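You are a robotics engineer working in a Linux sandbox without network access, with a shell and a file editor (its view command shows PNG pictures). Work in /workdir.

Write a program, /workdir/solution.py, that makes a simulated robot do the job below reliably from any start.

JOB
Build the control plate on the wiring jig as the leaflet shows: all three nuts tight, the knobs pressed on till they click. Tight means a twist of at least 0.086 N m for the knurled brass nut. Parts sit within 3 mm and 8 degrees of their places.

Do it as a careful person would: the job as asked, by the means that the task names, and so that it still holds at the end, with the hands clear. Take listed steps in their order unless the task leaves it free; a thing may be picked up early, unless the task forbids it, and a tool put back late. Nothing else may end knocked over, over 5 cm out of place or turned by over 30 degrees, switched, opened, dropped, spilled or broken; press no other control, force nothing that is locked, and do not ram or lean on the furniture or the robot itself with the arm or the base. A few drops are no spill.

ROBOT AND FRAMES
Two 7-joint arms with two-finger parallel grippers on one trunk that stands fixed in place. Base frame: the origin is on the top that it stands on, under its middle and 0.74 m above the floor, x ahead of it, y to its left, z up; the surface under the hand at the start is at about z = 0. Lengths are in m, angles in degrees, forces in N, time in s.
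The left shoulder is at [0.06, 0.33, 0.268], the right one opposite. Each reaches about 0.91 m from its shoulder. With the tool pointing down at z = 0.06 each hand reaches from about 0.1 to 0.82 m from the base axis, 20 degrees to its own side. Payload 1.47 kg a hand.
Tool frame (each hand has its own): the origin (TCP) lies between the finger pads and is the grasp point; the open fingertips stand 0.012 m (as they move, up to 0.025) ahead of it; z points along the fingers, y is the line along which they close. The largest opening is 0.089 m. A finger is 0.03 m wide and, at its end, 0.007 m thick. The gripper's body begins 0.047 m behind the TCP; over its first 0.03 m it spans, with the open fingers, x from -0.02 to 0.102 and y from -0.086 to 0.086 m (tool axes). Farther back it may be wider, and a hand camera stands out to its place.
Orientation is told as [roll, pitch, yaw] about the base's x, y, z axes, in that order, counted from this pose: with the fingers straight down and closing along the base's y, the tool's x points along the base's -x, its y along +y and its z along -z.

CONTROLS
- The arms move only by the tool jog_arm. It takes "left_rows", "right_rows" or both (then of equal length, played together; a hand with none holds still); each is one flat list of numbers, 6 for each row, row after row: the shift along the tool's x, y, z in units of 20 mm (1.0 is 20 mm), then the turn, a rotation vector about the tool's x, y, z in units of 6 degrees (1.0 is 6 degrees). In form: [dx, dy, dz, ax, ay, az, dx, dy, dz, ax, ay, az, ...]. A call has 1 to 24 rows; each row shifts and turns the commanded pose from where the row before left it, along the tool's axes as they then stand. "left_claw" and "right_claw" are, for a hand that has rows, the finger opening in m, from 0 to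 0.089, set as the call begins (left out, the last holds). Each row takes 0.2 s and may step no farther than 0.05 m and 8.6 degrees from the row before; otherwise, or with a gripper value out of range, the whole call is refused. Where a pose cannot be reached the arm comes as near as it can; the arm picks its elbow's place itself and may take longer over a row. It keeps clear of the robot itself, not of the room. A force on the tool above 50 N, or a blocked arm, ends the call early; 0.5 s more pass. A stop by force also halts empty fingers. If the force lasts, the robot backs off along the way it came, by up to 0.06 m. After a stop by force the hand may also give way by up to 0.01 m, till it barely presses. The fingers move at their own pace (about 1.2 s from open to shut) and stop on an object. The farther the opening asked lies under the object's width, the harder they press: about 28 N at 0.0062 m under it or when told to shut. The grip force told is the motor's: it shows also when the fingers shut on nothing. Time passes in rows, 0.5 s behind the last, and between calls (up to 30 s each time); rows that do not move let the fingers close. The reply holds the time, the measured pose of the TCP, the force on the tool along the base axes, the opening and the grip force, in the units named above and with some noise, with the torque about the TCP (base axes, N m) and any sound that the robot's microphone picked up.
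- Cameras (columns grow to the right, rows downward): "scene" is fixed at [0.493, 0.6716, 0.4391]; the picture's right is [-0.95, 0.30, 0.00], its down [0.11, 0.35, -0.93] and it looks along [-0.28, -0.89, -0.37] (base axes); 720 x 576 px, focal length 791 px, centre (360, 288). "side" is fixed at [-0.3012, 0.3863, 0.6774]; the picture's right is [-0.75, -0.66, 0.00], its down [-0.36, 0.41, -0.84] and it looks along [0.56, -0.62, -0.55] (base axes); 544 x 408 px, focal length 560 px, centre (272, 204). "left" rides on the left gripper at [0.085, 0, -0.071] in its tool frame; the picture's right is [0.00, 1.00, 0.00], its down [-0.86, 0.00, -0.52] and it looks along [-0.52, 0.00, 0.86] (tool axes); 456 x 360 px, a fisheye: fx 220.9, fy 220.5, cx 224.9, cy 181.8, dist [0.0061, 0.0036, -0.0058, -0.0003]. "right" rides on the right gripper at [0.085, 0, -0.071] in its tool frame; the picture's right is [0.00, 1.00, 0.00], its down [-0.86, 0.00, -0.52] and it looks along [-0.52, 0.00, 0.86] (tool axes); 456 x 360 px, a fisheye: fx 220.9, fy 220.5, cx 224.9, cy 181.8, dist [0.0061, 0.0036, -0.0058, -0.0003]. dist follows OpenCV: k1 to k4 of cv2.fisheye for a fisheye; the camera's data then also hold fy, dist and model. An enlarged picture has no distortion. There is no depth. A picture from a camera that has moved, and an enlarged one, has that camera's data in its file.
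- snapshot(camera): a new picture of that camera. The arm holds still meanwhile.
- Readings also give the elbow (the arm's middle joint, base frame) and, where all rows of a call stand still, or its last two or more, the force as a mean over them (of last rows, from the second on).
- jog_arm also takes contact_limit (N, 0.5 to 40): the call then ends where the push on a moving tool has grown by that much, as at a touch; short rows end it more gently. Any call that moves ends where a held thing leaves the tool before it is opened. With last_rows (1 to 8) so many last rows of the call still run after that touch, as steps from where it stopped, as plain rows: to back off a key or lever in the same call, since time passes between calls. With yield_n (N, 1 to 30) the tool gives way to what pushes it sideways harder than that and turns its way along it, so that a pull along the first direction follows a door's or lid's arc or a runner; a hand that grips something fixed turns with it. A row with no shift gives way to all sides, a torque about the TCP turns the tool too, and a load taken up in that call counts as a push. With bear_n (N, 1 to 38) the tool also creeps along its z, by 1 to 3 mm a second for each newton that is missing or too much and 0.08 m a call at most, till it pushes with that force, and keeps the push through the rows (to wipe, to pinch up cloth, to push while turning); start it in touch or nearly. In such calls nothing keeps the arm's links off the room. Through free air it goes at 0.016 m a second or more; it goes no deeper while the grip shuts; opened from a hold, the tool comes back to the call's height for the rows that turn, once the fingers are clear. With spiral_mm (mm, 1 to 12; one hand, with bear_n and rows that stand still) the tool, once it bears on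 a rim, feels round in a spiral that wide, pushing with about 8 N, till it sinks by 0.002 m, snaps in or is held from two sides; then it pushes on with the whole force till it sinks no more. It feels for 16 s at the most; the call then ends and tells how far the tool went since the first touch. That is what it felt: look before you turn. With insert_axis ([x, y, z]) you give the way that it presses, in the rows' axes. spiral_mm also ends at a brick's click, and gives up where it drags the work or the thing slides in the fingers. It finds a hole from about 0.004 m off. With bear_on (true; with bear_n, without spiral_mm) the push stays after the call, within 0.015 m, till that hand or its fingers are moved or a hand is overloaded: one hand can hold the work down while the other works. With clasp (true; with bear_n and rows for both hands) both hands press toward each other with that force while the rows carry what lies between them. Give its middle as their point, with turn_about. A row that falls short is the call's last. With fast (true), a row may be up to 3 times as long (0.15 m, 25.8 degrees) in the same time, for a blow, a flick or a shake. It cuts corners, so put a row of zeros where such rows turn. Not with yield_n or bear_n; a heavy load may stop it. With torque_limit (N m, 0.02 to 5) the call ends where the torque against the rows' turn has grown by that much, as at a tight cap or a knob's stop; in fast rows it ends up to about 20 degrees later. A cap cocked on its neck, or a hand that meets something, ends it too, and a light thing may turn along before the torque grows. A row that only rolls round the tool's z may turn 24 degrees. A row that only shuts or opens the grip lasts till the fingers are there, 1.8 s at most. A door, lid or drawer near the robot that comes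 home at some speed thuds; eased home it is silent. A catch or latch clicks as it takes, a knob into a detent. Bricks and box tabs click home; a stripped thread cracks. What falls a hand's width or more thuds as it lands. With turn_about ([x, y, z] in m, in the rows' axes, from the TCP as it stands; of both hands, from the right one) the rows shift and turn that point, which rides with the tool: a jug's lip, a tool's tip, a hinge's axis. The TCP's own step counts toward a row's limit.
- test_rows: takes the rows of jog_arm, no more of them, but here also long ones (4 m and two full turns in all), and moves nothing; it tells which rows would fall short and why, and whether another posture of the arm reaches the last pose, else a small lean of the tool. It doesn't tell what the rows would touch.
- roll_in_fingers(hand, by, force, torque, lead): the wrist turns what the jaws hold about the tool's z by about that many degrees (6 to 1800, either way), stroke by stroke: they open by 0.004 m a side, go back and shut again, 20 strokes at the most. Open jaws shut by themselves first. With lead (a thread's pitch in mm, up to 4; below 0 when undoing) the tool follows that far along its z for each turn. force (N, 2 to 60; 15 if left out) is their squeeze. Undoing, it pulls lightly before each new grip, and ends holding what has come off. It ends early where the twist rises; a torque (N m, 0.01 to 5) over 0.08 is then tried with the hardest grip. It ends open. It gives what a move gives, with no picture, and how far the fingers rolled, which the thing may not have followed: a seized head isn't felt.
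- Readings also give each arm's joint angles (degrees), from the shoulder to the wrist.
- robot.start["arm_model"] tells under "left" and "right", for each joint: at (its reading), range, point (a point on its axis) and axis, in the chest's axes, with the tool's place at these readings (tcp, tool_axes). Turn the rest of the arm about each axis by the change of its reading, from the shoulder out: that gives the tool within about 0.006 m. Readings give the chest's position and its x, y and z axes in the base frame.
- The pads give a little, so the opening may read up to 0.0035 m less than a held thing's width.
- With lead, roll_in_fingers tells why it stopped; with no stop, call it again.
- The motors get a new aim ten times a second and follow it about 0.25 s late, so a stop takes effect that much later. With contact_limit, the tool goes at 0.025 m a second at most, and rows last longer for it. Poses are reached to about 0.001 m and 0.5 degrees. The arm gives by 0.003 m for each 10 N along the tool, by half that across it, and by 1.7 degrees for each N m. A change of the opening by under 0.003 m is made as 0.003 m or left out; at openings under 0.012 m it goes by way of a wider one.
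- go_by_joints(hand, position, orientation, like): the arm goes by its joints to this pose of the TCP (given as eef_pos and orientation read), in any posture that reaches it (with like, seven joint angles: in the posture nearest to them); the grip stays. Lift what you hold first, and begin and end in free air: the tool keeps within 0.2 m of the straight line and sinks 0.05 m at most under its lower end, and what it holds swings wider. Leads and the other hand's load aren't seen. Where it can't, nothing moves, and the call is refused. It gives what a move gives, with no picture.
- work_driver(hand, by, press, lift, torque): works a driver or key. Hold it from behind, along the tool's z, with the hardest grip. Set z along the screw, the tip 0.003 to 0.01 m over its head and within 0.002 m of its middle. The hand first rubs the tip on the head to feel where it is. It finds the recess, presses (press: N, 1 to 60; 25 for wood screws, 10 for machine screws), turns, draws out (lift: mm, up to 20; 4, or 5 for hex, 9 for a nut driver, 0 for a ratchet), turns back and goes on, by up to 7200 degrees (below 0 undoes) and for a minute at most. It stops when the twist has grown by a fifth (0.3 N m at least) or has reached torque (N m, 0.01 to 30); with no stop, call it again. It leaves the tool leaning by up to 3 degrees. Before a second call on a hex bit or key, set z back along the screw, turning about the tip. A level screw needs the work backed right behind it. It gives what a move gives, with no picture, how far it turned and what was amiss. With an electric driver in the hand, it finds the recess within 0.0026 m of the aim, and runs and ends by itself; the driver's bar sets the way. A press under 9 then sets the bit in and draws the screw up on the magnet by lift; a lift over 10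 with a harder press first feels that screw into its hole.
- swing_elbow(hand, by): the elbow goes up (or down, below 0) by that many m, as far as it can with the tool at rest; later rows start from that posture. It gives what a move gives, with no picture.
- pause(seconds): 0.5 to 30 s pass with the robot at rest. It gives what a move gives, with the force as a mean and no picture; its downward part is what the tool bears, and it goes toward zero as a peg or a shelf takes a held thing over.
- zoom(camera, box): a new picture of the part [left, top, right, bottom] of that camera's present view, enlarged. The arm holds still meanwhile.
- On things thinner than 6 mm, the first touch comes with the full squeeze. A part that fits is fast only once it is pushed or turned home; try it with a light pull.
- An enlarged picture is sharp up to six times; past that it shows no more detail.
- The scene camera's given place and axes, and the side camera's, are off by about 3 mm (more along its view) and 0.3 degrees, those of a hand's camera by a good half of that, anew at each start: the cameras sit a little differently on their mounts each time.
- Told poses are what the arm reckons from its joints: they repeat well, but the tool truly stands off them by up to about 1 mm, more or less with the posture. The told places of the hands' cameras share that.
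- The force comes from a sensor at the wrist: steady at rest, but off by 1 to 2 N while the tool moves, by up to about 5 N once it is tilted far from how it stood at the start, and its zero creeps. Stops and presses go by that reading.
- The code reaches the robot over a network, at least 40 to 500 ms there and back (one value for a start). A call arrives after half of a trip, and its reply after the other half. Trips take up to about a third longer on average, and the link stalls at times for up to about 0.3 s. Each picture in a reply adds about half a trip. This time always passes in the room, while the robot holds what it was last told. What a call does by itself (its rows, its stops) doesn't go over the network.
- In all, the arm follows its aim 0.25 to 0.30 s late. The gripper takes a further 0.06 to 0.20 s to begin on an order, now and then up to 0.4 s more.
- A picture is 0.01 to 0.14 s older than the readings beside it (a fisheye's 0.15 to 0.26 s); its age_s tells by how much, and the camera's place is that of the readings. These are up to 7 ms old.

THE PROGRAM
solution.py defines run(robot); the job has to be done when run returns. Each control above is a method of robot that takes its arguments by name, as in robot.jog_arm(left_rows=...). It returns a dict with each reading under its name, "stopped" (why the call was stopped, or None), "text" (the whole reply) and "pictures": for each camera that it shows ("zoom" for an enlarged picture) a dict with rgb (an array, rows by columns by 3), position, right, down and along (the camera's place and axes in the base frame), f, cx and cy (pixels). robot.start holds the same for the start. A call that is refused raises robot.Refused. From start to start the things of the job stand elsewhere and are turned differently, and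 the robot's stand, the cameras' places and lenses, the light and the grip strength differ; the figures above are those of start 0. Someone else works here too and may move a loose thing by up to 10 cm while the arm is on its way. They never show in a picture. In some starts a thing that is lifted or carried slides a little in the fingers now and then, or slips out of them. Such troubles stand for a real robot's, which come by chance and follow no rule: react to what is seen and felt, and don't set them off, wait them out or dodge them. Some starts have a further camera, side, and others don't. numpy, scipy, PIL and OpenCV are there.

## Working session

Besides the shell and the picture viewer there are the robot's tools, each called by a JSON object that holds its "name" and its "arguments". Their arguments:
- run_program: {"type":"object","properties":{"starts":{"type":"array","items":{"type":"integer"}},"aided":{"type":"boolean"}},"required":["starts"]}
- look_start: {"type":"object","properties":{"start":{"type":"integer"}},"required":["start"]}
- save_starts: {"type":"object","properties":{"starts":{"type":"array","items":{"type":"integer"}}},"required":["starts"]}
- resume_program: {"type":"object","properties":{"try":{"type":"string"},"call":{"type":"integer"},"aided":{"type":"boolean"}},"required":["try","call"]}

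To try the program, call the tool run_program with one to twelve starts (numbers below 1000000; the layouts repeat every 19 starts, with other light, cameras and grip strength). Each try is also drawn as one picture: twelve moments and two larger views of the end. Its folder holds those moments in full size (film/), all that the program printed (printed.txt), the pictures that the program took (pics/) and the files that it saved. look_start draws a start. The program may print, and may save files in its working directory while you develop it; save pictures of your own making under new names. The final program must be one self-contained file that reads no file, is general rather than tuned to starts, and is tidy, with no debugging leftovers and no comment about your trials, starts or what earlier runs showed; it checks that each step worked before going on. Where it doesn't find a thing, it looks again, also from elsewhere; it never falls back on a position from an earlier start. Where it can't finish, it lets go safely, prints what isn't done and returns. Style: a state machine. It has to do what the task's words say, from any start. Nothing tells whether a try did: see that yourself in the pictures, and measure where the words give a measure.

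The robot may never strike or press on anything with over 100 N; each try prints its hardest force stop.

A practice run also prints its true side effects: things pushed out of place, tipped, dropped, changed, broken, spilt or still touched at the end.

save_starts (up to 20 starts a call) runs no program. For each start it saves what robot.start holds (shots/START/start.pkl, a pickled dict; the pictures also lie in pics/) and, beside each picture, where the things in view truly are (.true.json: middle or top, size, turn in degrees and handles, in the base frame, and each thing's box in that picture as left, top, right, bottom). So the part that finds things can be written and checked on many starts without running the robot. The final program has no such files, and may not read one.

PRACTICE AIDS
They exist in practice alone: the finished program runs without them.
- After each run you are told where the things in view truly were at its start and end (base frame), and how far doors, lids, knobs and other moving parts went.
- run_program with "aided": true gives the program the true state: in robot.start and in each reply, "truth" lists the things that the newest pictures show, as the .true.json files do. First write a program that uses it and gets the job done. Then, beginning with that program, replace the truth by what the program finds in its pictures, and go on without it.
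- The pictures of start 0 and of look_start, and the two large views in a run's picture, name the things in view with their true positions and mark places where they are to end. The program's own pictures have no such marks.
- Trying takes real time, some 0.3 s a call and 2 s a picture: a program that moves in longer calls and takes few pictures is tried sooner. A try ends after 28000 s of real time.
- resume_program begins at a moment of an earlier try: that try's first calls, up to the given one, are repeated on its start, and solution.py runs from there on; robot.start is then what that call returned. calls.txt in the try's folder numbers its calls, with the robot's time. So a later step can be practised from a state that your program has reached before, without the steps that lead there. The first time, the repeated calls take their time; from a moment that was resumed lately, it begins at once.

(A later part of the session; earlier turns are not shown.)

{"name": "run_program", "arguments": {"starts": [141,142,143,144,145,146,147,148,149,150,151,152], "aided": false}}

```text
start 141: the program ran to its end; ended at 1372 s after 839 calls; force stops 0; side effects: none; picture: runs/076_start141/film.png
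truly, at the start (base frame, m): control pot middle [0.216, -0.17, 0.017], turned -13.0 degrees; control pot middle [0.356, 0.189, 0.017], turned -131.0 degrees; control pot middle [0.409, -0.169, 0.017], turned -66.0 degrees; control plate middle [0.416, 0.009, 0.015], turned -77.0 degrees; knurled brass nut middle [0.332, -0.265, 0.024], turned 80.0 degrees; black dome knob middle [0.241, -0.357, 0.009], turned -157.0 degrees; knurled brass nut middle [0.381, -0.274, 0.024], turned 80.0 degrees; black dome knob middle [0.255, -0.02, 0.009], turned 41.0 degrees; knurled brass nut middle [0.431, -0.283, 0.024], turned 80.0 degrees; black dome knob middle [0.491, -0.249, 0.009], turned -27.0 degrees; control plate leaflet middle [0.623, -0.058, 0.133], turned -90.0 degrees; knob board middle [0.376, -0.301, 0.013], turned -100.0 degrees; plate rest middle [0.416, 0.009, 0.007], turned -77.0 degrees
truly, at the end (base frame, m): control pot middle [0.299, -0.07, 0.03], turned -90.0 degrees; control pot middle [0.299, -0.115, 0.03], turned -92.0 degrees; control pot middle [0.301, -0.025, 0.03], turned -91.0 degrees; control plate middle [0.305, -0.071, 0.028], turned -90.0 degrees; knurled brass nut middle [0.304, -0.07, 0.032], turned 60.0 degrees; black dome knob middle [0.304, -0.115, 0.046], turned -66.0 degrees; knurled brass nut middle [0.306, -0.025, 0.032], turned -54.0 degrees; black dome knob middle [0.304, -0.07, 0.046], turned -50.0 degrees; knurled brass nut middle [0.304, -0.115, 0.032], turned -65.0 degrees; black dome knob middle [0.306, -0.025, 0.046], turned -26.0 degrees; plate rest middle [0.415, 0.009, 0.007], turned -78.0 degrees; control plate leaflet middle [0.623, -0.058, 0.133], turned -90.0 degrees; pole piece middle [0.298, 0.296, 0.021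], turned -90.0 degrees; pole piece middle [0.266, 0.296, 0.021], turned -90.0 degrees; pole piece middle [0.33, 0.296, 0.021], turned -90.0 degrees; pole piece middle [0.362, 0.296, 0.021], turned -90.0 degrees
Trouble in fit_knob: the left arm was stopped: stopped in row 7 (left hand): the held thing left the tool; the commanded pose is now the measured one
The control plate is built.

start 142: the program ran to its end; ended at 1197 s after 870 calls; force stops 0; side effects: none; picture: runs/076_start142/film.png
truly, at the start (base frame, m): control pot middle [0.379, 0.071, 0.017], turned 33.0 degrees; control pot middle [0.038, -0.108, 0.017], turned -110.0 degrees; control pot middle [0.192, -0.279, 0.017], turned -154.0 degrees; control plate middle [0.392, -0.138, 0.015], turned -98.0 degrees; knurled brass nut middle [0.336, -0.373, 0.024], turned 86.0 degrees; black dome knob middle [0.419, -0.441, 0.023], turned 4.0 degrees; knurled brass nut middle [0.386, -0.377, 0.024], turned 86.0 degrees; black dome knob middle [0.326, -0.282, 0.009], turned -163.0 degrees; knurled brass nut middle [0.436, -0.38, 0.024], turned 86.0 degrees; black dome knob middle [0.238, -0.41, 0.009], turned -159.0 degrees; knob board middle [0.384, -0.404, 0.013], turned -94.0 degrees; control plate leaflet middle [0.591, -0.099, 0.133], turned -88.0 degrees; plate rest middle [0.392, -0.138, 0.007], turned -98.0 degrees; pole piece middle [0.394, 0.196, 0.021], turned -90.0 degrees; pole piece middle [0.362, 0.196, 0.021], turned -90.0 degrees; pole piece middle [0.33, 0.196, 0.021], turned -90.0 degrees
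truly, at the end (base frame, m): control pot middle [0.3, -0.17, 0.03], turned -92.0 degrees; control pot middle [0.3, -0.125, 0.03], turned -90.0 degrees; control pot middle [0.3, -0.215, 0.03], turned -92.0 degrees; control plate middle [0.305, -0.17, 0.028], turned -90.0 degrees; knurled brass nut middle [0.305, -0.17, 0.032], turned 102.0 degrees; black dome knob middle [0.305, -0.215, 0.046], turned 5.0 degrees; knurled brass nut middle [0.305, -0.125, 0.032], turned 104.0 degrees; black dome knob middle [0.305, -0.17, 0.046], turned -162.0 degrees; knurled brass nut middle [0.305, -0.215, 0.032], turned 37.0 degrees; black dome knob middle [0.305, -0.125, 0.046], turned -173.0 degrees; pole piece middle [0.298, 0.196, 0.021], turned -90.0 degrees; plate rest middle [0.393, -0.138, 0.007], turned -98.0 degrees; pole piece middle [0.266, 0.196, 0.021], turned -90.0 degrees; pole piece middle [0.33, 0.196, 0.021], turned -90.0 degrees; pole piece middle [0.362, 0.196, 0.021], turned -90.0 degrees; pole piece middle [0.394, 0.196, 0.021], turned -90.0 degrees
The control plate is built.

start 143: the program ran to its end; ended at 1089 s after 661 calls; force stops 0; side effects: none; picture: runs/076_start143/film.png
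truly, at the start (base frame, m): control pot middle [0.194, -0.091, 0.017], turned 27.0 degrees; control pot middle [0.324, 0.169, 0.017], turned -66.0 degrees; control pot middle [0.365, 0.099, 0.017], turned 73.0 degrees; control plate middle [0.41, -0.035, 0.015], turned -95.0 degrees; knurled brass nut middle [0.264, -0.273, 0.024], turned 91.0 degrees; black dome knob middle [0.45, -0.214, 0.009], turned -84.0 degrees; knurled brass nut middle [0.314, -0.272, 0.024], turned 91.0 degrees; black dome knob middle [0.248, 0.021, 0.009], turned -107.0 degrees; knurled brass nut middle [0.364, -0.27, 0.024], turned 91.0 degrees; black dome knob middle [0.418, -0.345, 0.009], turned -120.0 degrees; control plate leaflet middle [0.598, -0.019, 0.133], turned -86.0 degrees; plate rest middle [0.41, -0.035, 0.007], turned -95.0 degrees; knob board middle [0.315, -0.3, 0.013], turned -89.0 degrees; pole piece middle [0.394, 0.296, 0.021], turned -90.0 degrees; pole piece middle [0.362, 0.296, 0.021], turned -90.0 degrees; pole piece middle [0.33, 0.296, 0.021], turned -90.0 degrees
truly, at the end (base frame, m): control pot middle [0.3, -0.07, 0.03], turned -91.0 degrees; control pot middle [0.3, -0.115, 0.03], turned -93.0 degrees; control pot middle [0.3, -0.025, 0.03], turned -91.0 degrees; control plate middle [0.305, -0.07, 0.028], turned -90.0 degrees; knurled brass nut middle [0.305, -0.026, 0.032], turned -21.0 degrees; black dome knob middle [0.305, -0.026, 0.046], turned -85.0 degrees; knurled brass nut middle [0.305, -0.07, 0.032], turned 112.0 degrees; black dome knob middle [0.305, -0.07, 0.046], turned 163.0 degrees; knurled brass nut middle [0.305, -0.116, 0.032], turned -31.0 degrees; black dome knob middle [0.305, -0.116, 0.046], turned -179.0 degrees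; plate rest middle [0.411, -0.035, 0.007], turned -95.0 degrees; control plate leaflet middle [0.598, -0.019, 0.133], turned -86.0 degrees; pole piece middle [0.298, 0.296, 0.021], turned -90.0 degrees; pole piece middle [0.266, 0.296, 0.021], turned -90.0 degrees; pole piece middle [0.33, 0.296, 0.021], turned -90.0 degrees; pole piece middle [0.362, 0.296, 0.021], turned -90.0 degrees
The control plate is built.

start 144: the program ran to its end; ended at 998 s after 738 calls; force stops 0; side effects: none; picture: runs/076_start144/film.png
truly, at the start (base frame, m): control pot middle [0.139, -0.075, 0.017], turned -179.0 degrees; control pot middle [0.255, 0.007, 0.017], turned 103.0 degrees; control pot middle [0.304, 0.178, 0.017], turned 70.0 degrees; control plate middle [0.355, -0.063, 0.015], turned -77.0 degrees; knurled brass nut middle [0.226, -0.271, 0.024], turned 90.0 degrees; black dome knob middle [0.295, -0.315, 0.023], turned 70.0 degrees; knurled brass nut middle [0.276, -0.271, 0.024], turned 90.0 degrees; black dome knob middle [0.372, 0.082, 0.009], turned 163.0 degrees; knurled brass nut middle [0.326, -0.271, 0.024], turned 90.0 degrees; black dome knob middle [0.334, -0.422, 0.009], turned 34.0 degrees; control plate leaflet middle [0.571, -0.058, 0.133], turned -92.0 degrees; plate rest middle [0.355, -0.063, 0.007], turned -77.0 degrees; knob board middle [0.275, -0.299, 0.013], turned -90.0 degrees; pole piece middle [0.344, 0.246, 0.021], turned -90.0 degrees; pole piece middle [0.312, 0.246, 0.021], turned -90.0 degrees; pole piece middle [0.28, 0.246, 0.021], turned -90.0 degrees
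truly, at the end (base frame, m): control pot middle [0.25, -0.12, 0.03], turned -93.0 degrees; control pot middle [0.25, -0.075, 0.03], turned -92.0 degrees; control pot middle [0.251, -0.165, 0.03], turned -94.0 degrees; control plate middle [0.255, -0.121, 0.028], turned -90.0 degrees; knurled brass nut middle [0.256, -0.166, 0.032], turned -23.0 degrees; black dome knob middle [0.255, -0.121, 0.046], turned 70.0 degrees; knurled brass nut middle [0.255, -0.121, 0.032], turned 99.0 degrees; black dome knob middle [0.255, -0.075, 0.046], turned 59.0 degrees; knurled brass nut middle [0.255, -0.075, 0.032], turned -65.0 degrees; black dome knob middle [0.256, -0.166, 0.046], turned 79.0 degrees; plate rest middle [0.355, -0.063, 0.007], turned -77.0 degrees; control plate leaflet middle [0.571, -0.058, 0.133], turned -92.0 degrees; pole piece middle [0.28, 0.246, 0.021], turned -90.0 degrees; pole piece middle [0.312, 0.246, 0.021], turned -90.0 degrees; pole piece middle [0.248, 0.246, 0.021], turned -90.0 degrees; pole piece middle [0.344, 0.246, 0.021], turned -90.0 degrees
Trouble in approach: the pot is not at [141. -81.   7.]
The control plate is built.

start 145: the program ran to its end; ended at 1519 s after 859 calls; force stops 0; side effects: none; picture: runs/076_start145/film.png
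truly, at the start (base frame, m): control pot middle [0.325, 0.09, 0.017], turned 7.0 degrees; control pot middle [0.383, 0.102, 0.017], turned -142.0 degrees; control pot middle [0.125, -0.127, 0.017], turned -35.0 degrees; control plate middle [0.346, -0.091, 0.015], turned -92.0 degrees; knurled brass nut middle [0.265, -0.302, 0.024], turned 118.0 degrees; black dome knob middle [0.306, -0.069, 0.009], turned -67.0 degrees; knurled brass nut middle [0.309, -0.279, 0.024], turned 118.0 degrees; black dome knob middle [0.186, -0.331, 0.009], turned -110.0 degrees; knurled brass nut middle [0.353, -0.256, 0.024], turned 118.0 degrees; black dome knob middle [0.271, -0.245, 0.009], turned -172.0 degrees; control plate leaflet middle [0.542, -0.022, 0.133], turned -89.0 degrees; knob board middle [0.322, -0.304, 0.013], turned -62.0 degrees; plate rest middle [0.346, -0.091, 0.007], turned -92.0 degrees; pole piece middle [0.344, 0.296, 0.021], turned -90.0 degrees
truly, at the end (base frame, m): control pot middle [0.25, -0.024, 0.03], turned -90.0 degrees; control pot middle [0.249, -0.115, 0.03], turned -91.0 degrees; control pot middle [0.25, -0.07, 0.03], turned -92.0 degrees; control plate middle [0.254, -0.07, 0.028], turned -90.0 degrees; knurled brass nut middle [0.254, -0.115, 0.032], turned 5.0 degrees; black dome knob middle [0.255, -0.07, 0.046], turned 124.0 degrees; knurled brass nut middle [0.255, -0.024, 0.032], turned -2.0 degrees; black dome knob middle [0.254, -0.115, 0.046], turned 23.0 degrees; knurled brass nut middle [0.255, -0.07, 0.032], turned 98.0 degrees; black dome knob middle [0.255, -0.024, 0.046], turned 88.0 degrees; plate rest middle [0.346, -0.091, 0.007], turned -92.0 degrees; control plate leaflet middle [0.542, -0.022, 0.133],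 turned -89.0 degrees; pole piece middle [0.28, 0.296, 0.021], turned -90.0 degrees; pole piece middle [0.312, 0.296, 0.021], turned -90.0 degrees; pole piece middle [0.248, 0.296, 0.021], turned -90.0 degrees; pole piece middle [0.344, 0.296, 0.021], turned -90.0 degrees
Trouble in set_down: the left arm was stopped: it fell short
The control plate is built.

start 146: the program ran to its end; ended at 1165 s after 741 calls; force stops 0; side effects: none; picture: runs/076_start146/film.png
truly, at the start (base frame, m): control pot middle [0.262, -0.067, 0.017], turned 171.0 degrees; control pot middle [0.156, 0.061, 0.017], turned 49.0 degrees; control pot middle [0.086, 0.077, 0.017], turned 72.0 degrees; control plate middle [0.32, -0.07, 0.015], turned -90.0 degrees; knurled brass nut middle [0.257, -0.226, 0.024], turned 69.0 degrees; black dome knob middle [0.113, -0.164, 0.009], turned -136.0 degrees; knurled brass nut middle [0.303, -0.245, 0.024], turned 69.0 degrees; black dome knob middle [0.37, -0.082, 0.009], turned -3.0 degrees; knurled brass nut middle [0.35, -0.263, 0.024], turned 69.0 degrees; black dome knob middle [0.253, -0.131, 0.009], turned 122.0 degrees; control plate leaflet middle [0.521, -0.08, 0.133], turned -88.0 degrees; knob board middle [0.293, -0.271, 0.013], turned -111.0 degrees; plate rest middle [0.32, -0.07, 0.007], turned -90.0 degrees
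truly, at the end (base frame, m): control pot middle [0.201, -0.115, 0.03], turned -93.0 degrees; control pot middle [0.201, -0.07, 0.03], turned -92.0 degrees; control pot middle [0.2, -0.025, 0.03], turned -92.0 degrees; control plate middle [0.205, -0.07, 0.028], turned -90.0 degrees; knurled brass nut middle [0.206, -0.071, 0.032], turned 170.0 degrees; black dome knob middle [0.205, -0.026, 0.046], turned -135.0 degrees; knurled brass nut middle [0.205, -0.026, 0.032], turned -52.0 degrees; black dome knob middle [0.206, -0.071, 0.046], turned -18.0 degrees; knurled brass nut middle [0.206, -0.116, 0.032], turned -87.0 degrees; black dome knob middle [0.206, -0.116, 0.046], turned 32.0 degrees; plate rest middle [0.32, -0.07, 0.007], turned -90.0 degrees; control plate leaflet middle [0.521, -0.08, 0.133], turned -88.0 degrees; knob board middle [0.293, -0.271, 0.013], turned -111.0 degrees; pole piece middle [0.294, 0.296, 0.021], turned -90.0 degrees; pole piece middle [0.262, 0.296, 0.021], turned -90.0 degrees; pole piece middle [0.23, 0.296, 0.021], turned -90.0 degrees
Trouble in fit_plate: the left arm was stopped: stopped in row 4 (left hand): the held thing left the tool; the commanded pose is now the measured one
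The control plate is built.

start 147: the program ran to its end; ended at 1060 s after 757 calls; force stops 0; side effects: none; picture: runs/076_start147/film.png
truly, at the start (base frame, m): control pot middle [0.392, 0.105, 0.017], turned -90.0 degrees; control pot middle [0.229, -0.143, 0.017], turned 153.0 degrees; control pot middle [0.241, 0.186, 0.017], turned 141.0 degrees; control plate middle [0.418, -0.083, 0.015], turned -88.0 degrees; knurled brass nut middle [0.23, -0.295, 0.024], turned 94.0 degrees; black dome knob middle [0.499, -0.182, 0.009], turned 41.0 degrees; knurled brass nut middle [0.279, -0.292, 0.024], turned 94.0 degrees; black dome knob middle [0.493, -0.089, 0.009], turned 3.0 degrees; knurled brass nut middle [0.329, -0.288, 0.024], turned 94.0 degrees; black dome knob middle [0.45, -0.315, 0.009], turned 112.0 degrees; control plate leaflet middle [0.628, -0.061, 0.133], turned -89.0 degrees; plate rest middle [0.418, -0.083, 0.007], turned -88.0 degrees; knob board middle [0.281, -0.319, 0.013], turned -86.0 degrees; pole piece middle [0.394, 0.296, 0.021], turned -90.0 degrees; pole piece middle [0.362, 0.296, 0.021], turned -90.0 degrees
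truly, at the end (base frame, m): control pot middle [0.3, -0.025, 0.03], turned -92.0 degrees; control pot middle [0.299, -0.071, 0.03], turned -91.0 degrees; control pot middle [0.299, -0.115, 0.03], turned -92.0 degrees; control plate middle [0.304, -0.071, 0.028], turned -90.0 degrees; knurled brass nut middle [0.304, -0.115, 0.032], turned -26.0 degrees; black dome knob middle [0.305, -0.026, 0.046], turned -71.0 degrees; knurled brass nut middle [0.305, -0.026, 0.032], turned -27.0 degrees; black dome knob middle [0.304, -0.071, 0.046], turned 2.0 degrees; knurled brass nut middle [0.304, -0.071, 0.032], turned 112.0 degrees; black dome knob middle [0.304, -0.115, 0.046], turned 142.0 degrees; plate rest middle [0.418, -0.083, 0.007], turned -88.0 degrees; pole piece middle [0.298, 0.296, 0.021], turned -90.0 degrees; pole piece middle [0.266, 0.296, 0.021], turned -90.0 degrees; pole piece middle [0.33, 0.296, 0.021], turned -90.0 degrees; control plate leaflet middle [0.628, -0.061, 0.133], turned -89.0 degrees; pole piece middle [0.362, 0.296, 0.021], turned -90.0 degrees
The control plate is built.

start 148: the program ran to its end; ended at 989 s after 816 calls; force stops 0; side effects: none; picture: runs/076_start148/film.png
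truly, at the start (base frame, m): control pot middle [0.316, 0.084, 0.017], turned -82.0 degrees; control pot middle [0.092, 0.018, 0.017], turned 70.0 degrees; control pot middle [0.33, 0.176, 0.017], turned 27.0 degrees; control plate middle [0.381, -0.039, 0.015], turned -82.0 degrees; knurled brass nut middle [0.218, -0.306, 0.024], turned 94.0 degrees; black dome knob middle [0.378, -0.039, 0.026], turned 160.0 degrees; knurled brass nut middle [0.267, -0.303, 0.024], turned 94.0 degrees; black dome knob middle [0.124, -0.217, 0.009], turned 147.0 degrees; knurled brass nut middle [0.317, -0.3, 0.024], turned 94.0 degrees; black dome knob middle [0.407, -0.269, 0.009], turned -127.0 degrees; control plate leaflet middle [0.541, -0.037, 0.133], turned -89.0 degrees; knob board middle [0.269, -0.331, 0.013], turned -86.0 degrees; plate rest middle [0.381, -0.039, 0.007], turned -82.0 degrees; pole piece middle [0.344, 0.246, 0.021], turned -90.0 degrees; pole piece middle [0.312, 0.246, 0.021], turned -90.0 degrees
truly, at the end (base frame, m): control pot middle [0.25, -0.12, 0.03], turned -92.0 degrees; control pot middle [0.25, -0.165, 0.03], turned -92.0 degrees; control pot middle [0.25, -0.075, 0.03], turned -92.0 degrees; control plate middle [0.256, -0.12, 0.028], turned -90.0 degrees; knurled brass nut middle [0.255, -0.166, 0.032], turned -11.0 degrees; black dome knob middle [0.255, -0.075, 0.046], turned 176.0 degrees; knurled brass nut middle [0.255, -0.121, 0.032], turned 106.0 degrees; black dome knob middle [0.255, -0.166, 0.046], turned 14.0 degrees; knurled brass nut middle [0.255, -0.075, 0.032], turned -26.0 degrees; black dome knob middle [0.255, -0.121, 0.046], turned -126.0 degrees; plate rest middle [0.382, -0.039, 0.007], turned -82.0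 degrees; control plate leaflet middle [0.541, -0.037, 0.133], turned -89.0 degrees; pole piece middle [0.28, 0.246, 0.021], turned -90.0 degrees; pole piece middle [0.312, 0.246, 0.021], turned -90.0 degrees; pole piece middle [0.248, 0.246, 0.021], turned -90.0 degrees; pole piece middle [0.344, 0.246, 0.021], turned -90.0 degrees
The control plate is built.

start 149: the program ran to its end; ended at 1525 s after 1161 calls; force stops 0; side effects: none; picture: runs/076_start149/film.png
truly, at the start (base frame, m): control pot middle [0.247, -0.045, 0.017], turned 133.0 degrees; control pot middle [0.25, 0.14, 0.017], turned -149.0 degrees; control pot middle [0.468, 0.052, 0.017], turned 97.0 degrees; control plate middle [0.397, -0.038, 0.015], turned -94.0 degrees; knurled brass nut middle [0.336, -0.25, 0.024], turned 62.0 degrees; black dome knob middle [0.33, -0.184, 0.009], turned -59.0 degrees; knurled brass nut middle [0.38, -0.273, 0.024], turned 62.0 degrees; black dome knob middle [0.35, -0.405, 0.009], turned -28.0 degrees; knurled brass nut middle [0.424, -0.296, 0.024], turned 62.0 degrees; black dome knob middle [0.274, -0.181, 0.009], turned 86.0 degrees; control plate leaflet middle [0.619, -0.07, 0.133], turned -90.0 degrees; plate rest middle [0.397, -0.037, 0.007], turned -94.0 degrees; knob board middle [0.367, -0.298, 0.013], turned -118.0 degrees; pole piece middle [0.394, 0.296, 0.021], turned -90.0 degrees; pole piece middle [0.362, 0.296, 0.021], turned -90.0 degrees; pole piece middle [0.33, 0.296, 0.021], turned -90.0 degrees
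truly, at the end (base frame, m): control pot middle [0.301, -0.07, 0.03], turned -93.0 degrees; control pot middle [0.3, -0.115, 0.03], turned -93.0 degrees; control pot middle [0.3, -0.025, 0.03], turned -93.0 degrees; control plate middle [0.305, -0.07, 0.028], turned -89.0 degrees; knurled brass nut middle [0.306, -0.07, 0.032], turned 46.0 degrees; black dome knob middle [0.305, -0.025, 0.046], turned -59.0 degrees; knurled brass nut middle [0.305, -0.025, 0.032], turned -80.0 degrees; black dome knob middle [0.305, -0.115, 0.046], turned 0.0 degrees; knurled brass nut middle [0.305, -0.115, 0.032], turned -5.0 degrees; black dome knob middle [0.306, -0.07, 0.046], turned 99.0 degrees; plate rest middle [0.424, -0.034, 0.007], turned -88.0 degrees; control plate leaflet middle [0.619, -0.07, 0.133], turned -90.0 degrees; pole piece middle [0.298, 0.296, 0.021], turned -90.0 degrees; pole piece middle [0.266, 0.296, 0.021], turned -90.0 degrees; pole piece middle [0.33, 0.296, 0.021], turned -90.0 degrees; pole piece middle [0.362, 0.296, 0.021], turned -90.0 degrees
Trouble in take: the left arm was stopped: stopped in row 5 (left hand): the held thing left the tool; the commanded pose is now the measured one
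Trouble in fit_plate: the left arm was stopped: stopped in row 7 (left hand): the held thing left the tool; the commanded pose is now the measured one
The control plate is built.

start 150: the program ran to its end; ended at 918 s after 664 calls; force stops 0; side effects: none; picture: runs/076_start150/film.png
truly, at the start (base frame, m): control pot middle [0.213, -0.063, 0.017], turned -68.0 degrees; control pot middle [0.403, 0.226, 0.017], turned 134.0 degrees; control pot middle [0.226, -0.114, 0.017], turned -1.0 degrees; control plate middle [0.429, -0.049, 0.015], turned -88.0 degrees; knurled brass nut middle [0.367, -0.208, 0.024], turned 83.0 degrees; black dome knob middle [0.437, -0.269, 0.023], turned -95.0 degrees; knurled brass nut middle [0.416, -0.214, 0.024], turned 83.0 degrees; black dome knob middle [0.496, -0.064, 0.009], turned -135.0 degrees; knurled brass nut middle [0.466, -0.22, 0.024], turned 83.0 degrees; black dome knob middle [0.164, -0.119, 0.009], turned 29.0 degrees; plate rest middle [0.429, -0.049, 0.007], turned -88.0 degrees; control plate leaflet middle [0.619, -0.07, 0.133], turned -90.0 degrees; knob board middle [0.413, -0.242, 0.013], turned -97.0 degrees; pole piece middle [0.394, 0.296, 0.021], turned -90.0 degrees; pole piece middle [0.362, 0.296, 0.021], turned -90.0 degrees; pole piece middle [0.33, 0.296, 0.021], turned -90.0 degrees
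truly, at the end (base frame, m): control pot middle [0.299, -0.025, 0.03], turned -93.0 degrees; control pot middle [0.298, -0.115, 0.03], turned -94.0 degrees; control pot middle [0.299, -0.07, 0.03], turned -93.0 degrees; control plate middle [0.304, -0.071, 0.028], turned -90.0 degrees; knurled brass nut middle [0.304, -0.071, 0.032], turned 63.0 degrees; black dome knob middle [0.303, -0.116, 0.046], turned -93.0 degrees; knurled brass nut middle [0.304, -0.026, 0.032], turned -49.0 degrees; black dome knob middle [0.304, -0.026, 0.046], turned -75.0 degrees; knurled brass nut middle [0.303, -0.116, 0.032], turned -74.0 degrees; black dome knob middle [0.304, -0.071, 0.046], turned 44.0 degrees; plate rest middle [0.428, -0.049, 0.007], turned -88.0 degrees; knob board middle [0.413, -0.242, 0.013], turned -97.0 degrees; control plate leaflet middle [0.619, -0.07, 0.133], turned -90.0 degrees; pole piece middle [0.298, 0.296, 0.021], turned -90.0 degrees; pole piece middle [0.266, 0.296, 0.021], turned -90.0 degrees; pole piece middle [0.33, 0.296, 0.021], turned -90.0 degrees
The control plate is built.

start 151: the program ran to its end; ended at 975 s after 717 calls; force stops 0; side effects: none; picture: runs/076_start151/film.png
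truly, at the start (base frame, m): control pot middle [0.318, 0.058, 0.017], turned -112.0 degrees; control pot middle [0.267, 0.19, 0.017], turned -52.0 degrees; control pot middle [0.445, 0.164, 0.017], turned 84.0 degrees; control plate middle [0.385, -0.06, 0.015], turned -86.0 degrees; knurled brass nut middle [0.168, -0.239, 0.024], turned 93.0 degrees; black dome knob middle [0.288, -0.308, 0.023], turned 55.0 degrees; knurled brass nut middle [0.218, -0.236, 0.024], turned 93.0 degrees; black dome knob middle [0.432, -0.23, 0.009], turned -106.0 degrees; knurled brass nut middle [0.268, -0.234, 0.024], turned 93.0 degrees; black dome knob middle [0.498, 0.002, 0.009], turned 111.0 degrees; control plate leaflet middle [0.619, -0.07, 0.133], turned -90.0 degrees; knob board middle [0.22, -0.264, 0.013], turned -87.0 degrees; plate rest middle [0.385, -0.06, 0.007], turned -86.0 degrees
truly, at the end (base frame, m): control pot middle [0.3, -0.07, 0.03], turned -92.0 degrees; control pot middle [0.301, -0.025, 0.03], turned -90.0 degrees; control pot middle [0.3, -0.115, 0.03], turned -92.0 degrees; control plate middle [0.305, -0.071, 0.028], turned -90.0 degrees; knurled brass nut middle [0.305, -0.115, 0.032], turned -75.0 degrees; black dome knob middle [0.305, -0.115, 0.046], turned 70.0 degrees; knurled brass nut middle [0.306, -0.025, 0.032], turned -29.0 degrees; black dome knob middle [0.305, -0.071, 0.046], turned -107.0 degrees; knurled brass nut middle [0.305, -0.071, 0.032], turned 91.0 degrees; black dome knob middle [0.306, -0.025, 0.046], turned -175.0 degrees; plate rest middle [0.385, -0.06, 0.007], turned -86.0 degrees; knob board middle [0.22, -0.264, 0.013], turned -87.0 degrees; control plate leaflet middle [0.619, -0.07, 0.133], turned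 -90.0 degrees; pole piece middle [0.298, 0.296, 0.021], turned -90.0 degrees; pole piece middle [0.266, 0.296, 0.021], turned -90.0 degrees; pole piece middle [0.33, 0.296, 0.021], turned -90.0 degrees
The control plate is built.

start 152: the program ran to its end; ended at 1724 s after 1304 calls; force stops 0; side effects: none; picture: runs/076_start152/film.png
truly, at the start (base frame, m): control pot middle [0.162, -0.144, 0.017], turned 150.0 degrees; control pot middle [0.438, 0.035, 0.017], turned 178.0 degrees; control pot middle [0.362, 0.151, 0.017], turned 81.0 degrees; control plate middle [0.387, -0.115, 0.015], turned -85.0 degrees; knurled brass nut middle [0.18, -0.25, 0.024], turned 91.0 degrees; black dome knob middle [0.416, -0.124, 0.009], turned -134.0 degrees; knurled brass nut middle [0.229, -0.249, 0.024], turned 91.0 degrees; black dome knob middle [0.46, -0.348, 0.009], turned -23.0 degrees; knurled brass nut middle [0.279, -0.249, 0.024], turned 91.0 degrees; black dome knob middle [0.18, -0.089, 0.009], turned 29.0 degrees; knob board middle [0.23, -0.277, 0.013], turned -89.0 degrees; control plate leaflet middle [0.603, -0.174, 0.133], turned -88.0 degrees; plate rest middle [0.387, -0.115, 0.007], turned -85.0 degrees
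truly, at the end (base frame, m): control pot middle [0.299, -0.025, 0.03], turned -93.0 degrees; control pot middle [0.3, -0.071, 0.03], turned -91.0 degrees; control pot middle [0.299, -0.115, 0.03], turned -93.0 degrees; control plate middle [0.305, -0.071, 0.028], turned -90.0 degrees; knurled brass nut middle [0.304, -0.116, 0.032], turned 79.0 degrees; black dome knob middle [0.305, -0.071, 0.046], turned 136.0 degrees; knurled brass nut middle [0.304, -0.026, 0.032], turned -24.0 degrees; black dome knob middle [0.304, -0.116, 0.046], turned 83.0 degrees; knurled brass nut middle [0.305, -0.071, 0.032], turned 113.0 degrees; black dome knob middle [0.304, -0.026, 0.046], turned 55.0 degrees; plate rest middle [0.386, -0.115, 0.007], turned -85.0 degrees; pole piece middle [0.298, 0.296, 0.021], turned -90.0 degrees; pole piece middle [0.266, 0.296, 0.021], turned -90.0 degrees; pole piece middle [0.33, 0.296, 0.021], turned -90.0 degrees; knob board middle [0.23, -0.277, 0.013], turned -89.0 degrees; pole piece middle [0.362, 0.296, 0.021], turned -90.0 degrees
Trouble in set_down: there is no place to put the nut
Trouble in approach: the knob is not at [180. -89.   9.]
The control plate is built.
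```

```bash
cd /workdir && cmp solution.py exp/final_v2.py && echo same && for s in 141 142 143 144 145 146 147 148 149 150 151 152; do d=runs/076_start$s; echo "== $s"; ls $d | tr '\n' ' '; echo; cat $d/printed.txt; done; echo; head -30 runs/076_start149/calls.txt
```

```text
same
== 141
calls.txt film film.png pics printed.txt solution.py 
Trouble in fit_knob: the left arm was stopped: stopped in row 7 (left hand): the held thing left the tool; the commanded pose is now the measured one
The control plate is built.
== 142
calls.txt film film.png pics printed.txt solution.py 
The control plate is built.
== 143
calls.txt film film.png pics printed.txt solution.py 
The control plate is built.
== 144
calls.txt film film.png pics printed.txt solution.py 
Trouble in approach: the pot is not at [141. -81.   7.]
The control plate is built.
== 145
calls.txt film film.png pics printed.txt solution.py 
Trouble in set_down: the left arm was stopped: it fell short
The control plate is built.
== 146
calls.txt film film.png pics printed.txt solution.py 
Trouble in fit_plate: the left arm was stopped: stopped in row 4 (left hand): the held thing left the tool; the commanded pose is now the measured one
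The control plate is built.
== 147
calls.txt film film.png pics printed.txt solution.py 
The control plate is built.
== 148
calls.txt film film.png pics printed.txt solution.py 
The control plate is built.
== 149
calls.txt film film.png pics printed.txt solution.py 
Trouble in take: the left arm was stopped: stopped in row 5 (left hand): the held thing left the tool; the commanded pose is now the measured one
Trouble in fit_plate: the left arm was stopped: stopped in row 7 (left hand): the held thing left the tool; the commanded pose is now the measured one
The control plate is built.
== 150
calls.txt film film.png pics printed.txt solution.py 
The control plate is built.
== 151
calls.txt film film.png pics printed.txt solution.py 
The control plate is built.
== 152
calls.txt film film.png pics printed.txt solution.py 
Trouble in set_down: there is no place to put the nut
Trouble in approach: the knob is not at [180. -89.   9.]
The control plate is built.

1 3.4 s jog_arm
2 4.6 s swing_elbow
3 7.1 s jog_arm
4 9.7 s jog_arm
5 10.8 s pause
6 11.0 s zoom
7 12.5 s jog_arm
8 13.6 s pause
9 13.7 s zoom
10 15.2 s jog_arm
11 16.3 s pause
12 16.4 s zoom
13 18.1 s jog_arm
14 19.3 s pause
15 19.4 s zoom
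16 20.9 s jog_arm
17 22.0 s pause
18 22.1 s zoom
19 23.6 s jog_arm
20 24.8 s pause
21 24.9 s zoom
22 26.6 s jog_arm
23 27.7 s pause
24 27.8 s zoom
25 29.3 s jog_arm
26 30.5 s pause
27 30.6 s zoom
28 32.1 s jog_arm
29 33.2 s pause
30 33.3 s zoom
```

View /workdir/runs/076_start149/film.png

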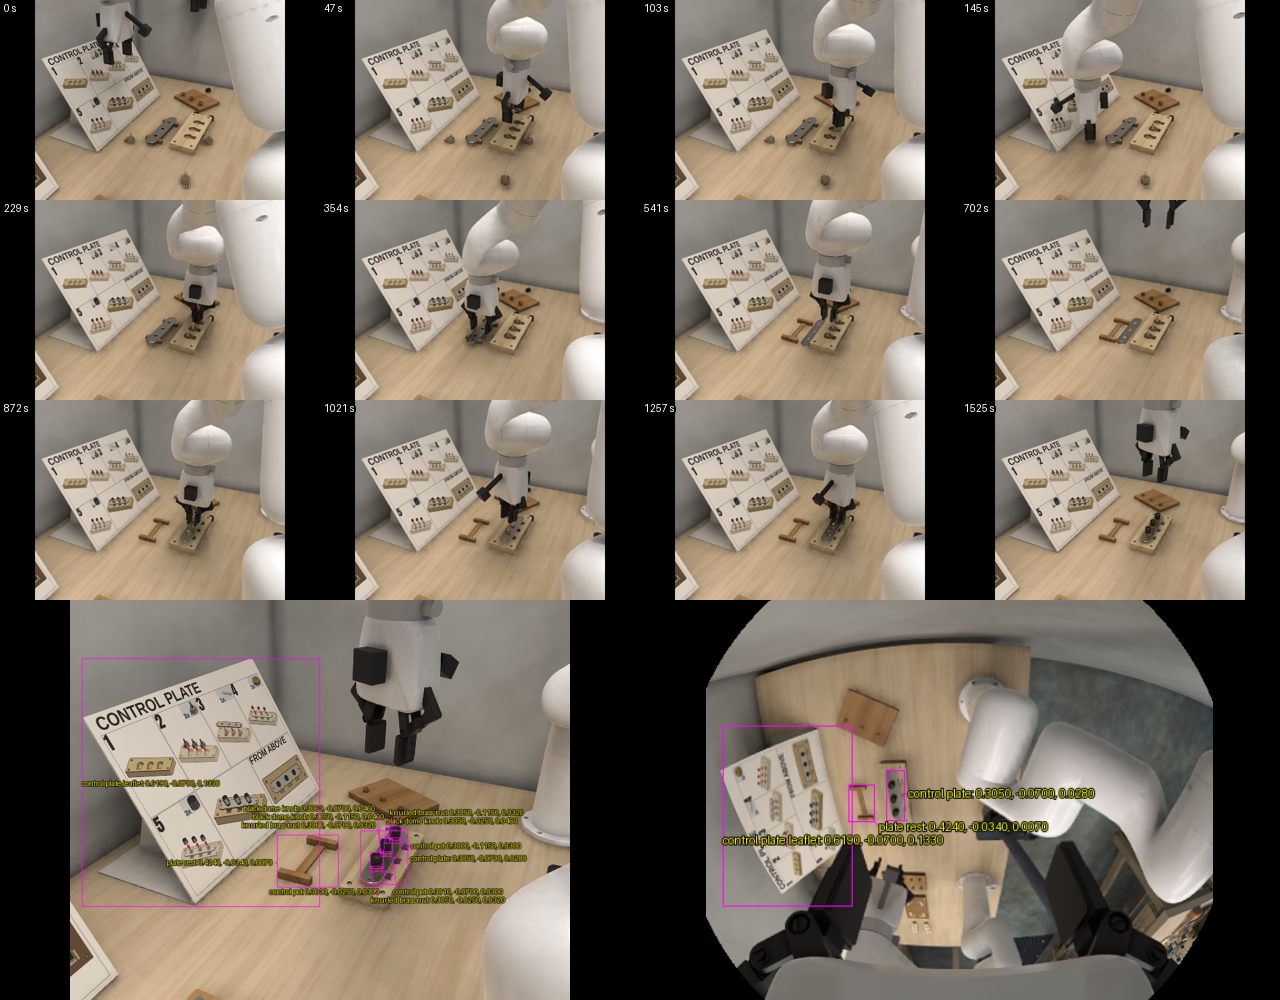

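```bash
cd /workdir && sed -n 1800,2119p solution.py
```

```text
        if self.arm is not self.left:
            self.change_arms()
        if self.surveys == PATIENCE:
            return self.give_up
        if self.bench.jig is not None:
            self.withdraw()
        arm, tiles = self.arm, []
        self.surveys += 1
        for middle, pose in survey_poses(self.surveys % 2 == 0):
            arm.move(pose, opening=0)
            tiles.append((middle, arm.look(middle + corners(TILE, TILE, 0, 20))))
        self.last_survey = Survey(tiles)
        return self.take_stock if self.calibrated else self.calibrate

    def calibrate(self):
        """Finds the jig and, by looking at it from all sides, how the left camera sits on its mount."""
        arm, pictures = self.arm, []
        jig, score = self.last_survey.flat_shape(JIG, JIG_TOP, range(160, 201, 2))
        if score < 0.55:
            raise Trouble("the jig is not in sight")
        self.bench.jig, self.bench.wall = jig, self.last_survey.wall()
        heading = bearing(jig.p - arm.shoulder)
        for winding, height in ((55, 200), (55, 85), (145, 85), (235, 85), (325, 85), (145, 200)):
            arm.move(Pose(at_height(jig.p, height), heading + winding), opening=89)
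            pictures.append(arm.look(jig.point(corners(30, 70 if height < 100 else 105, 0, 0))))
        jig = fit_mount(pictures, jig)
        if np.median([picture.support(jig) for picture in pictures]) < 0.45:
            arm.mount = np.zeros(6)
            raise Trouble("the pictures of the jig do not agree")
        self.bench.jig, self.calibrated = jig, True
        return self.take_stock

    def take_stock(self):
        self.bench.take_in(self.last_survey)
        self.shaken = False
        return self.choose

    def choose(self):
        """Takes up the next step in the leaflet's order."""
        bench = self.bench
        kind = bench.due()
        unfinished = [(self.tighten, slot) for slot in bench.fitted["nut"] if slot not in self.tight]
        unfinished += [(self.press, slot) for slot in bench.fitted["knob"] if slot not in self.clicked]
        if self.arm is not self.left:
            self.change_arms()
        if self.arm.contorted:
            self.withdraw()
        if unfinished:
            state, self.slot = unfinished[0]
            return state
        if kind in ("plate", "knob", None) and not self.straight and not bench.on_jig():
            return self.straighten
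        if kind is None:
            return self.retire
        self.slot = next(slot for slot in SLOTS if slot not in bench.fitted[kind])
        parts = bench.candidates(kind)
        if not parts:
            raise Trouble(f"no {kind} is in sight")
        self.thing = min(parts, key=lambda part: apart(part.middle, bench.jig.p) / 40
                         + grasp_cost(part, self.left, bench, bench.obstacles(part)))
        return self.approach

    def approach(self):
        """Brings a hand over the part, and looks again till the planned grasp holds good."""
        bench, thing = self.bench, self.thing
        for attempt in range(4):
            self.grasp, way = choose_grasp(thing, self.arm, bench)
            if way is None and not attempt:         # from close by, it may turn out to lie otherwise
                view = find_way(self.arm, bench, Pose(at_height(thing.middle, TRAVEL_HEIGHT), self.arm.pose.yaw))
                if view is not None:
                    self.arm.move(*view, opening=60)
                    self.look_again()
                    self.grasp, way = choose_grasp(thing, self.arm, bench)
            if way is None and self.arm is self.left and thing.kind != "plate":
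                self.change_arms()
                self.grasp, way = choose_grasp(thing, self.arm, bench)
            if way is None:
                bench.spoilt.clear()
                raise Trouble(f"there is no way to take the {thing.kind} at {thing.middle.round()}")
            turned = Rotation.from_matrix(self.arm.R.T @ way[-1].R).magnitude()
            if attempt and np.linalg.norm(self.arm.p - way[-1].p) < 15 and turned < 0.3:
                break
            bench.spoilt.append(self.grasp.pose)        # unless the hand gets there
            self.arm.move(*way, opening=self.grasp.opening)
            bench.spoilt.pop()
            if self.grasp.shove:
                break
            self.look_again()
        return self.take if self.grasp.slide is None else self.drag

    def take(self):
        """Feels down to the grasp, shuts the fingers and lifts the part.

        The fingertips come to rest on a pot's face, and on the ground where they must get as low as they can.
        """
        arm, thing, pose = self.arm, self.thing, self.grasp.pose
        straight = pose.tilt == 0 and thing.body.lean < 10
        lands = straight and thing.kind == "pot" or thing.kind == "plate" and thing.floor != REST_TOP
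        lands |= thing.kind == "nut" and thing.posture != "lying" and pose.tilt != 0
        self.bench.spoilt.append(pose)
        arm.move(pose.shifted(HOVER * UP), opening=self.grasp.opening)
        arm.feel(-(HOVER - 6) * UP, step=4)
        if arm.p[2] < pose.p[2] + 8:
            arm.settle(pose.shifted(6 * UP), within=0.5)
            arm.feel(-(6 + 3 * lands) * UP)
        if arm.p[2] > pose.p[2] + (2.2 if thing.body.lean < 10 else 4.0):
            raise Trouble(f"the fingers met something {arm.p[2] - pose.p[2]:.0f} mm above the grasp")
        self.shaken |= thing in self.bench.on_jig()        # it may have hidden something
        self.bench.loose.remove(thing)
        self.pick_up(12)
        ready = arm is self.left and straight and thing.kind == self.bench.due()
        ready &= self.straight or thing.kind != "plate"
        return getattr(self, f"fit_{thing.kind}") if ready else self.set_down

    def drag(self):
        """Slides a part that the fingers cannot get around, or the board beside it, by pressing with their tips."""
        arm, pose = self.arm, self.grasp.pose
        self.bench.spoilt.append(pose)
        arm.move(pose.shifted(HOVER * UP), opening=PIN_OPENING)
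        if not arm.feel(-(HOVER + 7) * UP):
            raise Trouble(f"the fingertips missed the {self.thing.kind}")
        arm.jog(arm.shifts(-2 * UP, 1) + [STILL])
        arm.feel(self.grasp.slide, limit=15, step=5)
        return self.recover

    def set_down(self):
        """Puts the held part on a free place, from where the left hand can take it well."""
        arm, thing = self.arm, self.thing
        way, floor = choose_place(thing, self.held, self.grasp.then_tilt, arm, self.left, self.bench)
        arm.move(*hugging(arm, self.bench, way, self.held, 16))
        touched = arm.feel(-(LANDING + 15) * UP, limit=2.5)
        thing.body, thing.floor = comes_to_rest(thing.kind, arm.in_room(self.held), floor), floor
        thing.regrips, thing.score, thing.eye = thing.regrips + 1, 0.5, None
        self.bench.loose.append(thing)
        self.let_go()
        self.thing = None
        return self.recover if self.shaken or thing.regrips > 5 else self.choose

    def fit_pot(self):
        arm, bench = self.arm, self.bench
        pocket = bench.pocket(self.slot, JIG_TOP)
        self.over_slot(94, arm.pose.yaw + bench.jig.yaw - arm.in_room(self.held).yaw)
        picture, pot = self.see_held(pocket + corners(24, 24, 0, 0))
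        if pot is None:
            return self.set_down
        jig = fit([picture], bench.jig, [1, 1, 0, 0, 0, 0.2], others=[pot] + bench.built())
        pose = Pose.placing(self.held.p, pocket + jig.p - bench.jig.p, arm.pose.yaw + wrap(jig.yaw - pot.yaw))
        reached = self.lower(pose, JIG_TOP + 3, POCKET_FLOOR - 4, seat=POCKET_FLOOR + 2.5, force=8, spiral=3)
        if reached > POCKET_FLOOR + 3:
            raise Trouble("the pot does not go into its pocket")
        self.let_go()
        self.true_up("pot", self.slot)
        return self.choose

    def fit_plate(self):
        arm, bench = self.arm, self.bench
        self.over_slot(84, bench.jig.yaw - 90)
        _, plate = self.see_held(bench.jig.point(corners(20, 60, 0, 0)))
        if plate is None:
            return self.set_down
        stems = np.array([bench.fitted["pot"][slot].point([0, 0, BUSHING_TOP]) for slot in (-1, 0, 1)])
        yaw = arm.pose.yaw + wrap(bearing(stems[2] - stems[0]) - 90 - plate.yaw, 180)
        pose = Pose.placing(self.held.p, stems.mean(0), yaw)
        if (self.lower(pose, 52, 40, seat=43, force=4, spiral=3) > 43
                or self.lower(pose, 40, PLATE_DOWN - 4, seat=PLATE_DOWN + 2.5, force=4, spiral=2) > PLATE_DOWN + 3):
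            raise Trouble("the plate does not go down over the pots")
        self.let_go()
        self.true_up("plate", 0)
        return self.choose

    def fit_nut(self):
        """Once the nut is over the shaft it may catch on the thread, so it is never lifted from there."""
        arm, bench = self.arm, self.bench
        self.over_slot(86, bench.jig.yaw - 90)
        picture, nut = self.see_held(bench.pocket(self.slot, 0) + corners(12, 12, 28, 48))
        if nut is None:
            return self.set_down
        stem = bench.find_stem(STEM, self.slot, picture, [nut])
        pose = Pose.placing(self.held.p, stem.p, arm.pose.yaw)
        arm.settle(pose.shifted((51 - stem.p[2]) * UP))
        if arm.feel(-10 * UP):
            raise Trouble("the nut does not pass over the shaft")
        bench.fitted["nut"][self.slot] = Body(NUT, at_height(stem.p, NUT_LANDED))
        self.lower(pose, 41, NUT_LANDED - 4, seat=NUT_LANDED + 1.2, force=4, spiral=2)
        self.let_go()
        return self.choose

    def tighten(self):
        """Turns a nut down its thread, stroke by stroke, till the twist has risen twice over."""
        arm, bench, width, stops = self.arm, self.bench, KINDS["nut"].width, 0
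        pose = Pose(bench.pocket(self.slot, NUT_DOWN + 2 + TIP), rolling_yaw(bench))
        self.over_slot(TRAVEL_HEIGHT, pose.yaw)
        if not self.seated("nut", self.slot):
            raise Trouble("the nut is not on its stem")
        arm.move(pose.shifted(18 * UP), opening=width + 11)
        if arm.feel(-15 * UP):
            raise Trouble("the fingers do not pass around the nut")
        arm.settle(pose)
        for _ in range(17):
            arm.grip(width - 10)
            if abs(arm.opening - width) > 3:
                raise Trouble("the fingers do not hold the nut")
            stroke, step = (48, 3) if stops else (STROKE, 24)
            stops = stops + 1 if arm.twist(stroke, step, torque_limit=TIGHT) else 0
            arm.grip(width + 11)
            if stops == 2:
                break
            arm.twist(arm.pose.yaw - pose.yaw, 24)
            if np.linalg.norm(arm.p - pose.p) > 1.2:
                arm.settle(pose)
        arm.rise(20)
        if not (self.seated("nut", self.slot) and bench.fitted["nut"][self.slot].p[2] < NUT_DOWN + 2.2):
            raise Trouble("the nut did not go down its thread")
        if stops < 2:
            return self.take_off
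        self.tight.add(self.slot)
        self.straight = False
        return self.choose

    def take_off(self):
        """A nut that spins freely at the bottom of its stem is upside down: it has to come off and be turned over."""
        arm = self.arm
        self.thing = Thing("nut", upside_down(self.bench.fitted["nut"].pop(self.slot)), NUT_DOWN)
        pose = Pose(self.bench.pocket(self.slot, NUT_DOWN + 1.5 + TIP), arm.pose.yaw)
        self.grasp = Grasp(pose, KINDS["nut"].width, 0, 0)
        arm.settle(pose.shifted(12 * UP))
        arm.feel(-12 * UP)
        self.pick_up(30)
        return self.set_down

    def straighten(self):
        """Sets the pots right before the plate goes on, and the plate before and after the knobs."""
        kind = "plate" if self.bench.fitted["plate"] else "pot"
        for slot in list(self.bench.fitted[kind]):
            self.true_up(kind, slot)
        self.straight = True
        return self.choose

    def fit_knob(self):
        arm, bench = self.arm, self.bench
        self.over_slot(96, bench.jig.yaw - 90)
        picture, knob = self.see_held(bench.pocket(self.slot, 0) + corners(12, 12, 28, 48))
        if knob is None:
            return self.set_down
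        stem = bench.find_stem(STEM_WITH_NUT, self.slot, picture, [knob])
        arm.heard.clear()
        pose = Pose.placing(self.held.p, stem.p, arm.pose.yaw)
        if self.lower(pose, 51, KNOB_DOWN - 3, seat=42, force=5, spiral=2.5) > 43.5:
            raise Trouble("the knob does not go onto the shaft")
        self.let_go()
        if not self.seated("knob", self.slot):
            raise Trouble("the knob is not on the shaft")
        return self.choose

    def press(self):
        """Presses the knob with the shut fingertips, harder and harder, till it clicks."""
        arm, knob = self.arm, self.bench.fitted["knob"][self.slot]
        pose = Pose(at_height(knob.p, KNOB_LANDED + KNOB_HEIGHT + tip_ahead(0)), self.bench.jig.yaw - 90)

        def snapped():
            return any("snap" in sound for sound in arm.heard)

        self.go(pose.shifted(20 * UP), opening=0)
        arm.settle(pose.shifted(6 * UP), within=0.6)
        if not arm.feel(-11 * UP):
            self.bench.fitted["knob"].pop(self.slot)
            raise Trouble("the fingertips missed the knob")
        was_down = arm.p[2] < pose.p[2] - 0.8 * (KNOB_LANDED - KNOB_DOWN)
        arm.push([*range(8, 40, 4), 40, 40, 40], snapped)
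        arm.rise(22)
        if not (self.seated("knob", self.slot) and (snapped() or was_down)):
            raise Trouble("the knob did not click")
        arm.heard.clear()
        self.clicked.add(self.slot)
        self.straight = len(self.clicked) < 3
        return self.choose

    def retire(self):
        self.go(hub_pose(self.arm, 250, 120))

    def recover(self):
        """Gets the hand free, sees whether the part has reached its place anyhow, and looks at the table anew."""
        arm = self.arm
        arm.resync()
        self.shaken, self.straight = True, False
        if self.thing is not None and self.thing.kind == "nut" and self.slot in self.bench.fitted["nut"]:
            self.held = None
        if self.held is not None and arm.squeezing:
            arm.rise(max(0, 85 - arm.p[2]))
            return self.set_down
        self.held = None
        if arm.squeezing:
            arm.grip(arm.opening + 8)
        arm.rise(max(0, TRAVEL_HEIGHT - arm.p[2]))
        if self.calibrated:
            over_jig = Pose(self.bench.pocket(0, TRAVEL_HEIGHT), arm.pose.yaw)
            if arm is not self.left:
                self.change_arms()
            elif arm.contorted or find_way(arm, self.bench, over_jig) is None:
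                self.withdraw()
            for kind, slot in self.bench.doubtful():
                if kind == "nut":
                    self.tamp(slot)
                self.seated(kind, slot)
        return self.survey

    def give_up(self):
        """Lays down what the hand holds, right where it is, and lifts the hand clear."""
        arm = self.arm
        arm.resync()
        if arm.squeezing:
            if self.held is not None:
                arm.feel(-arm.p[2] * UP)
            arm.grip(arm.opening + 9)
        arm.rise(100)


def run(robot):
    job = Job(robot)
    job.run(job.prepare)
```

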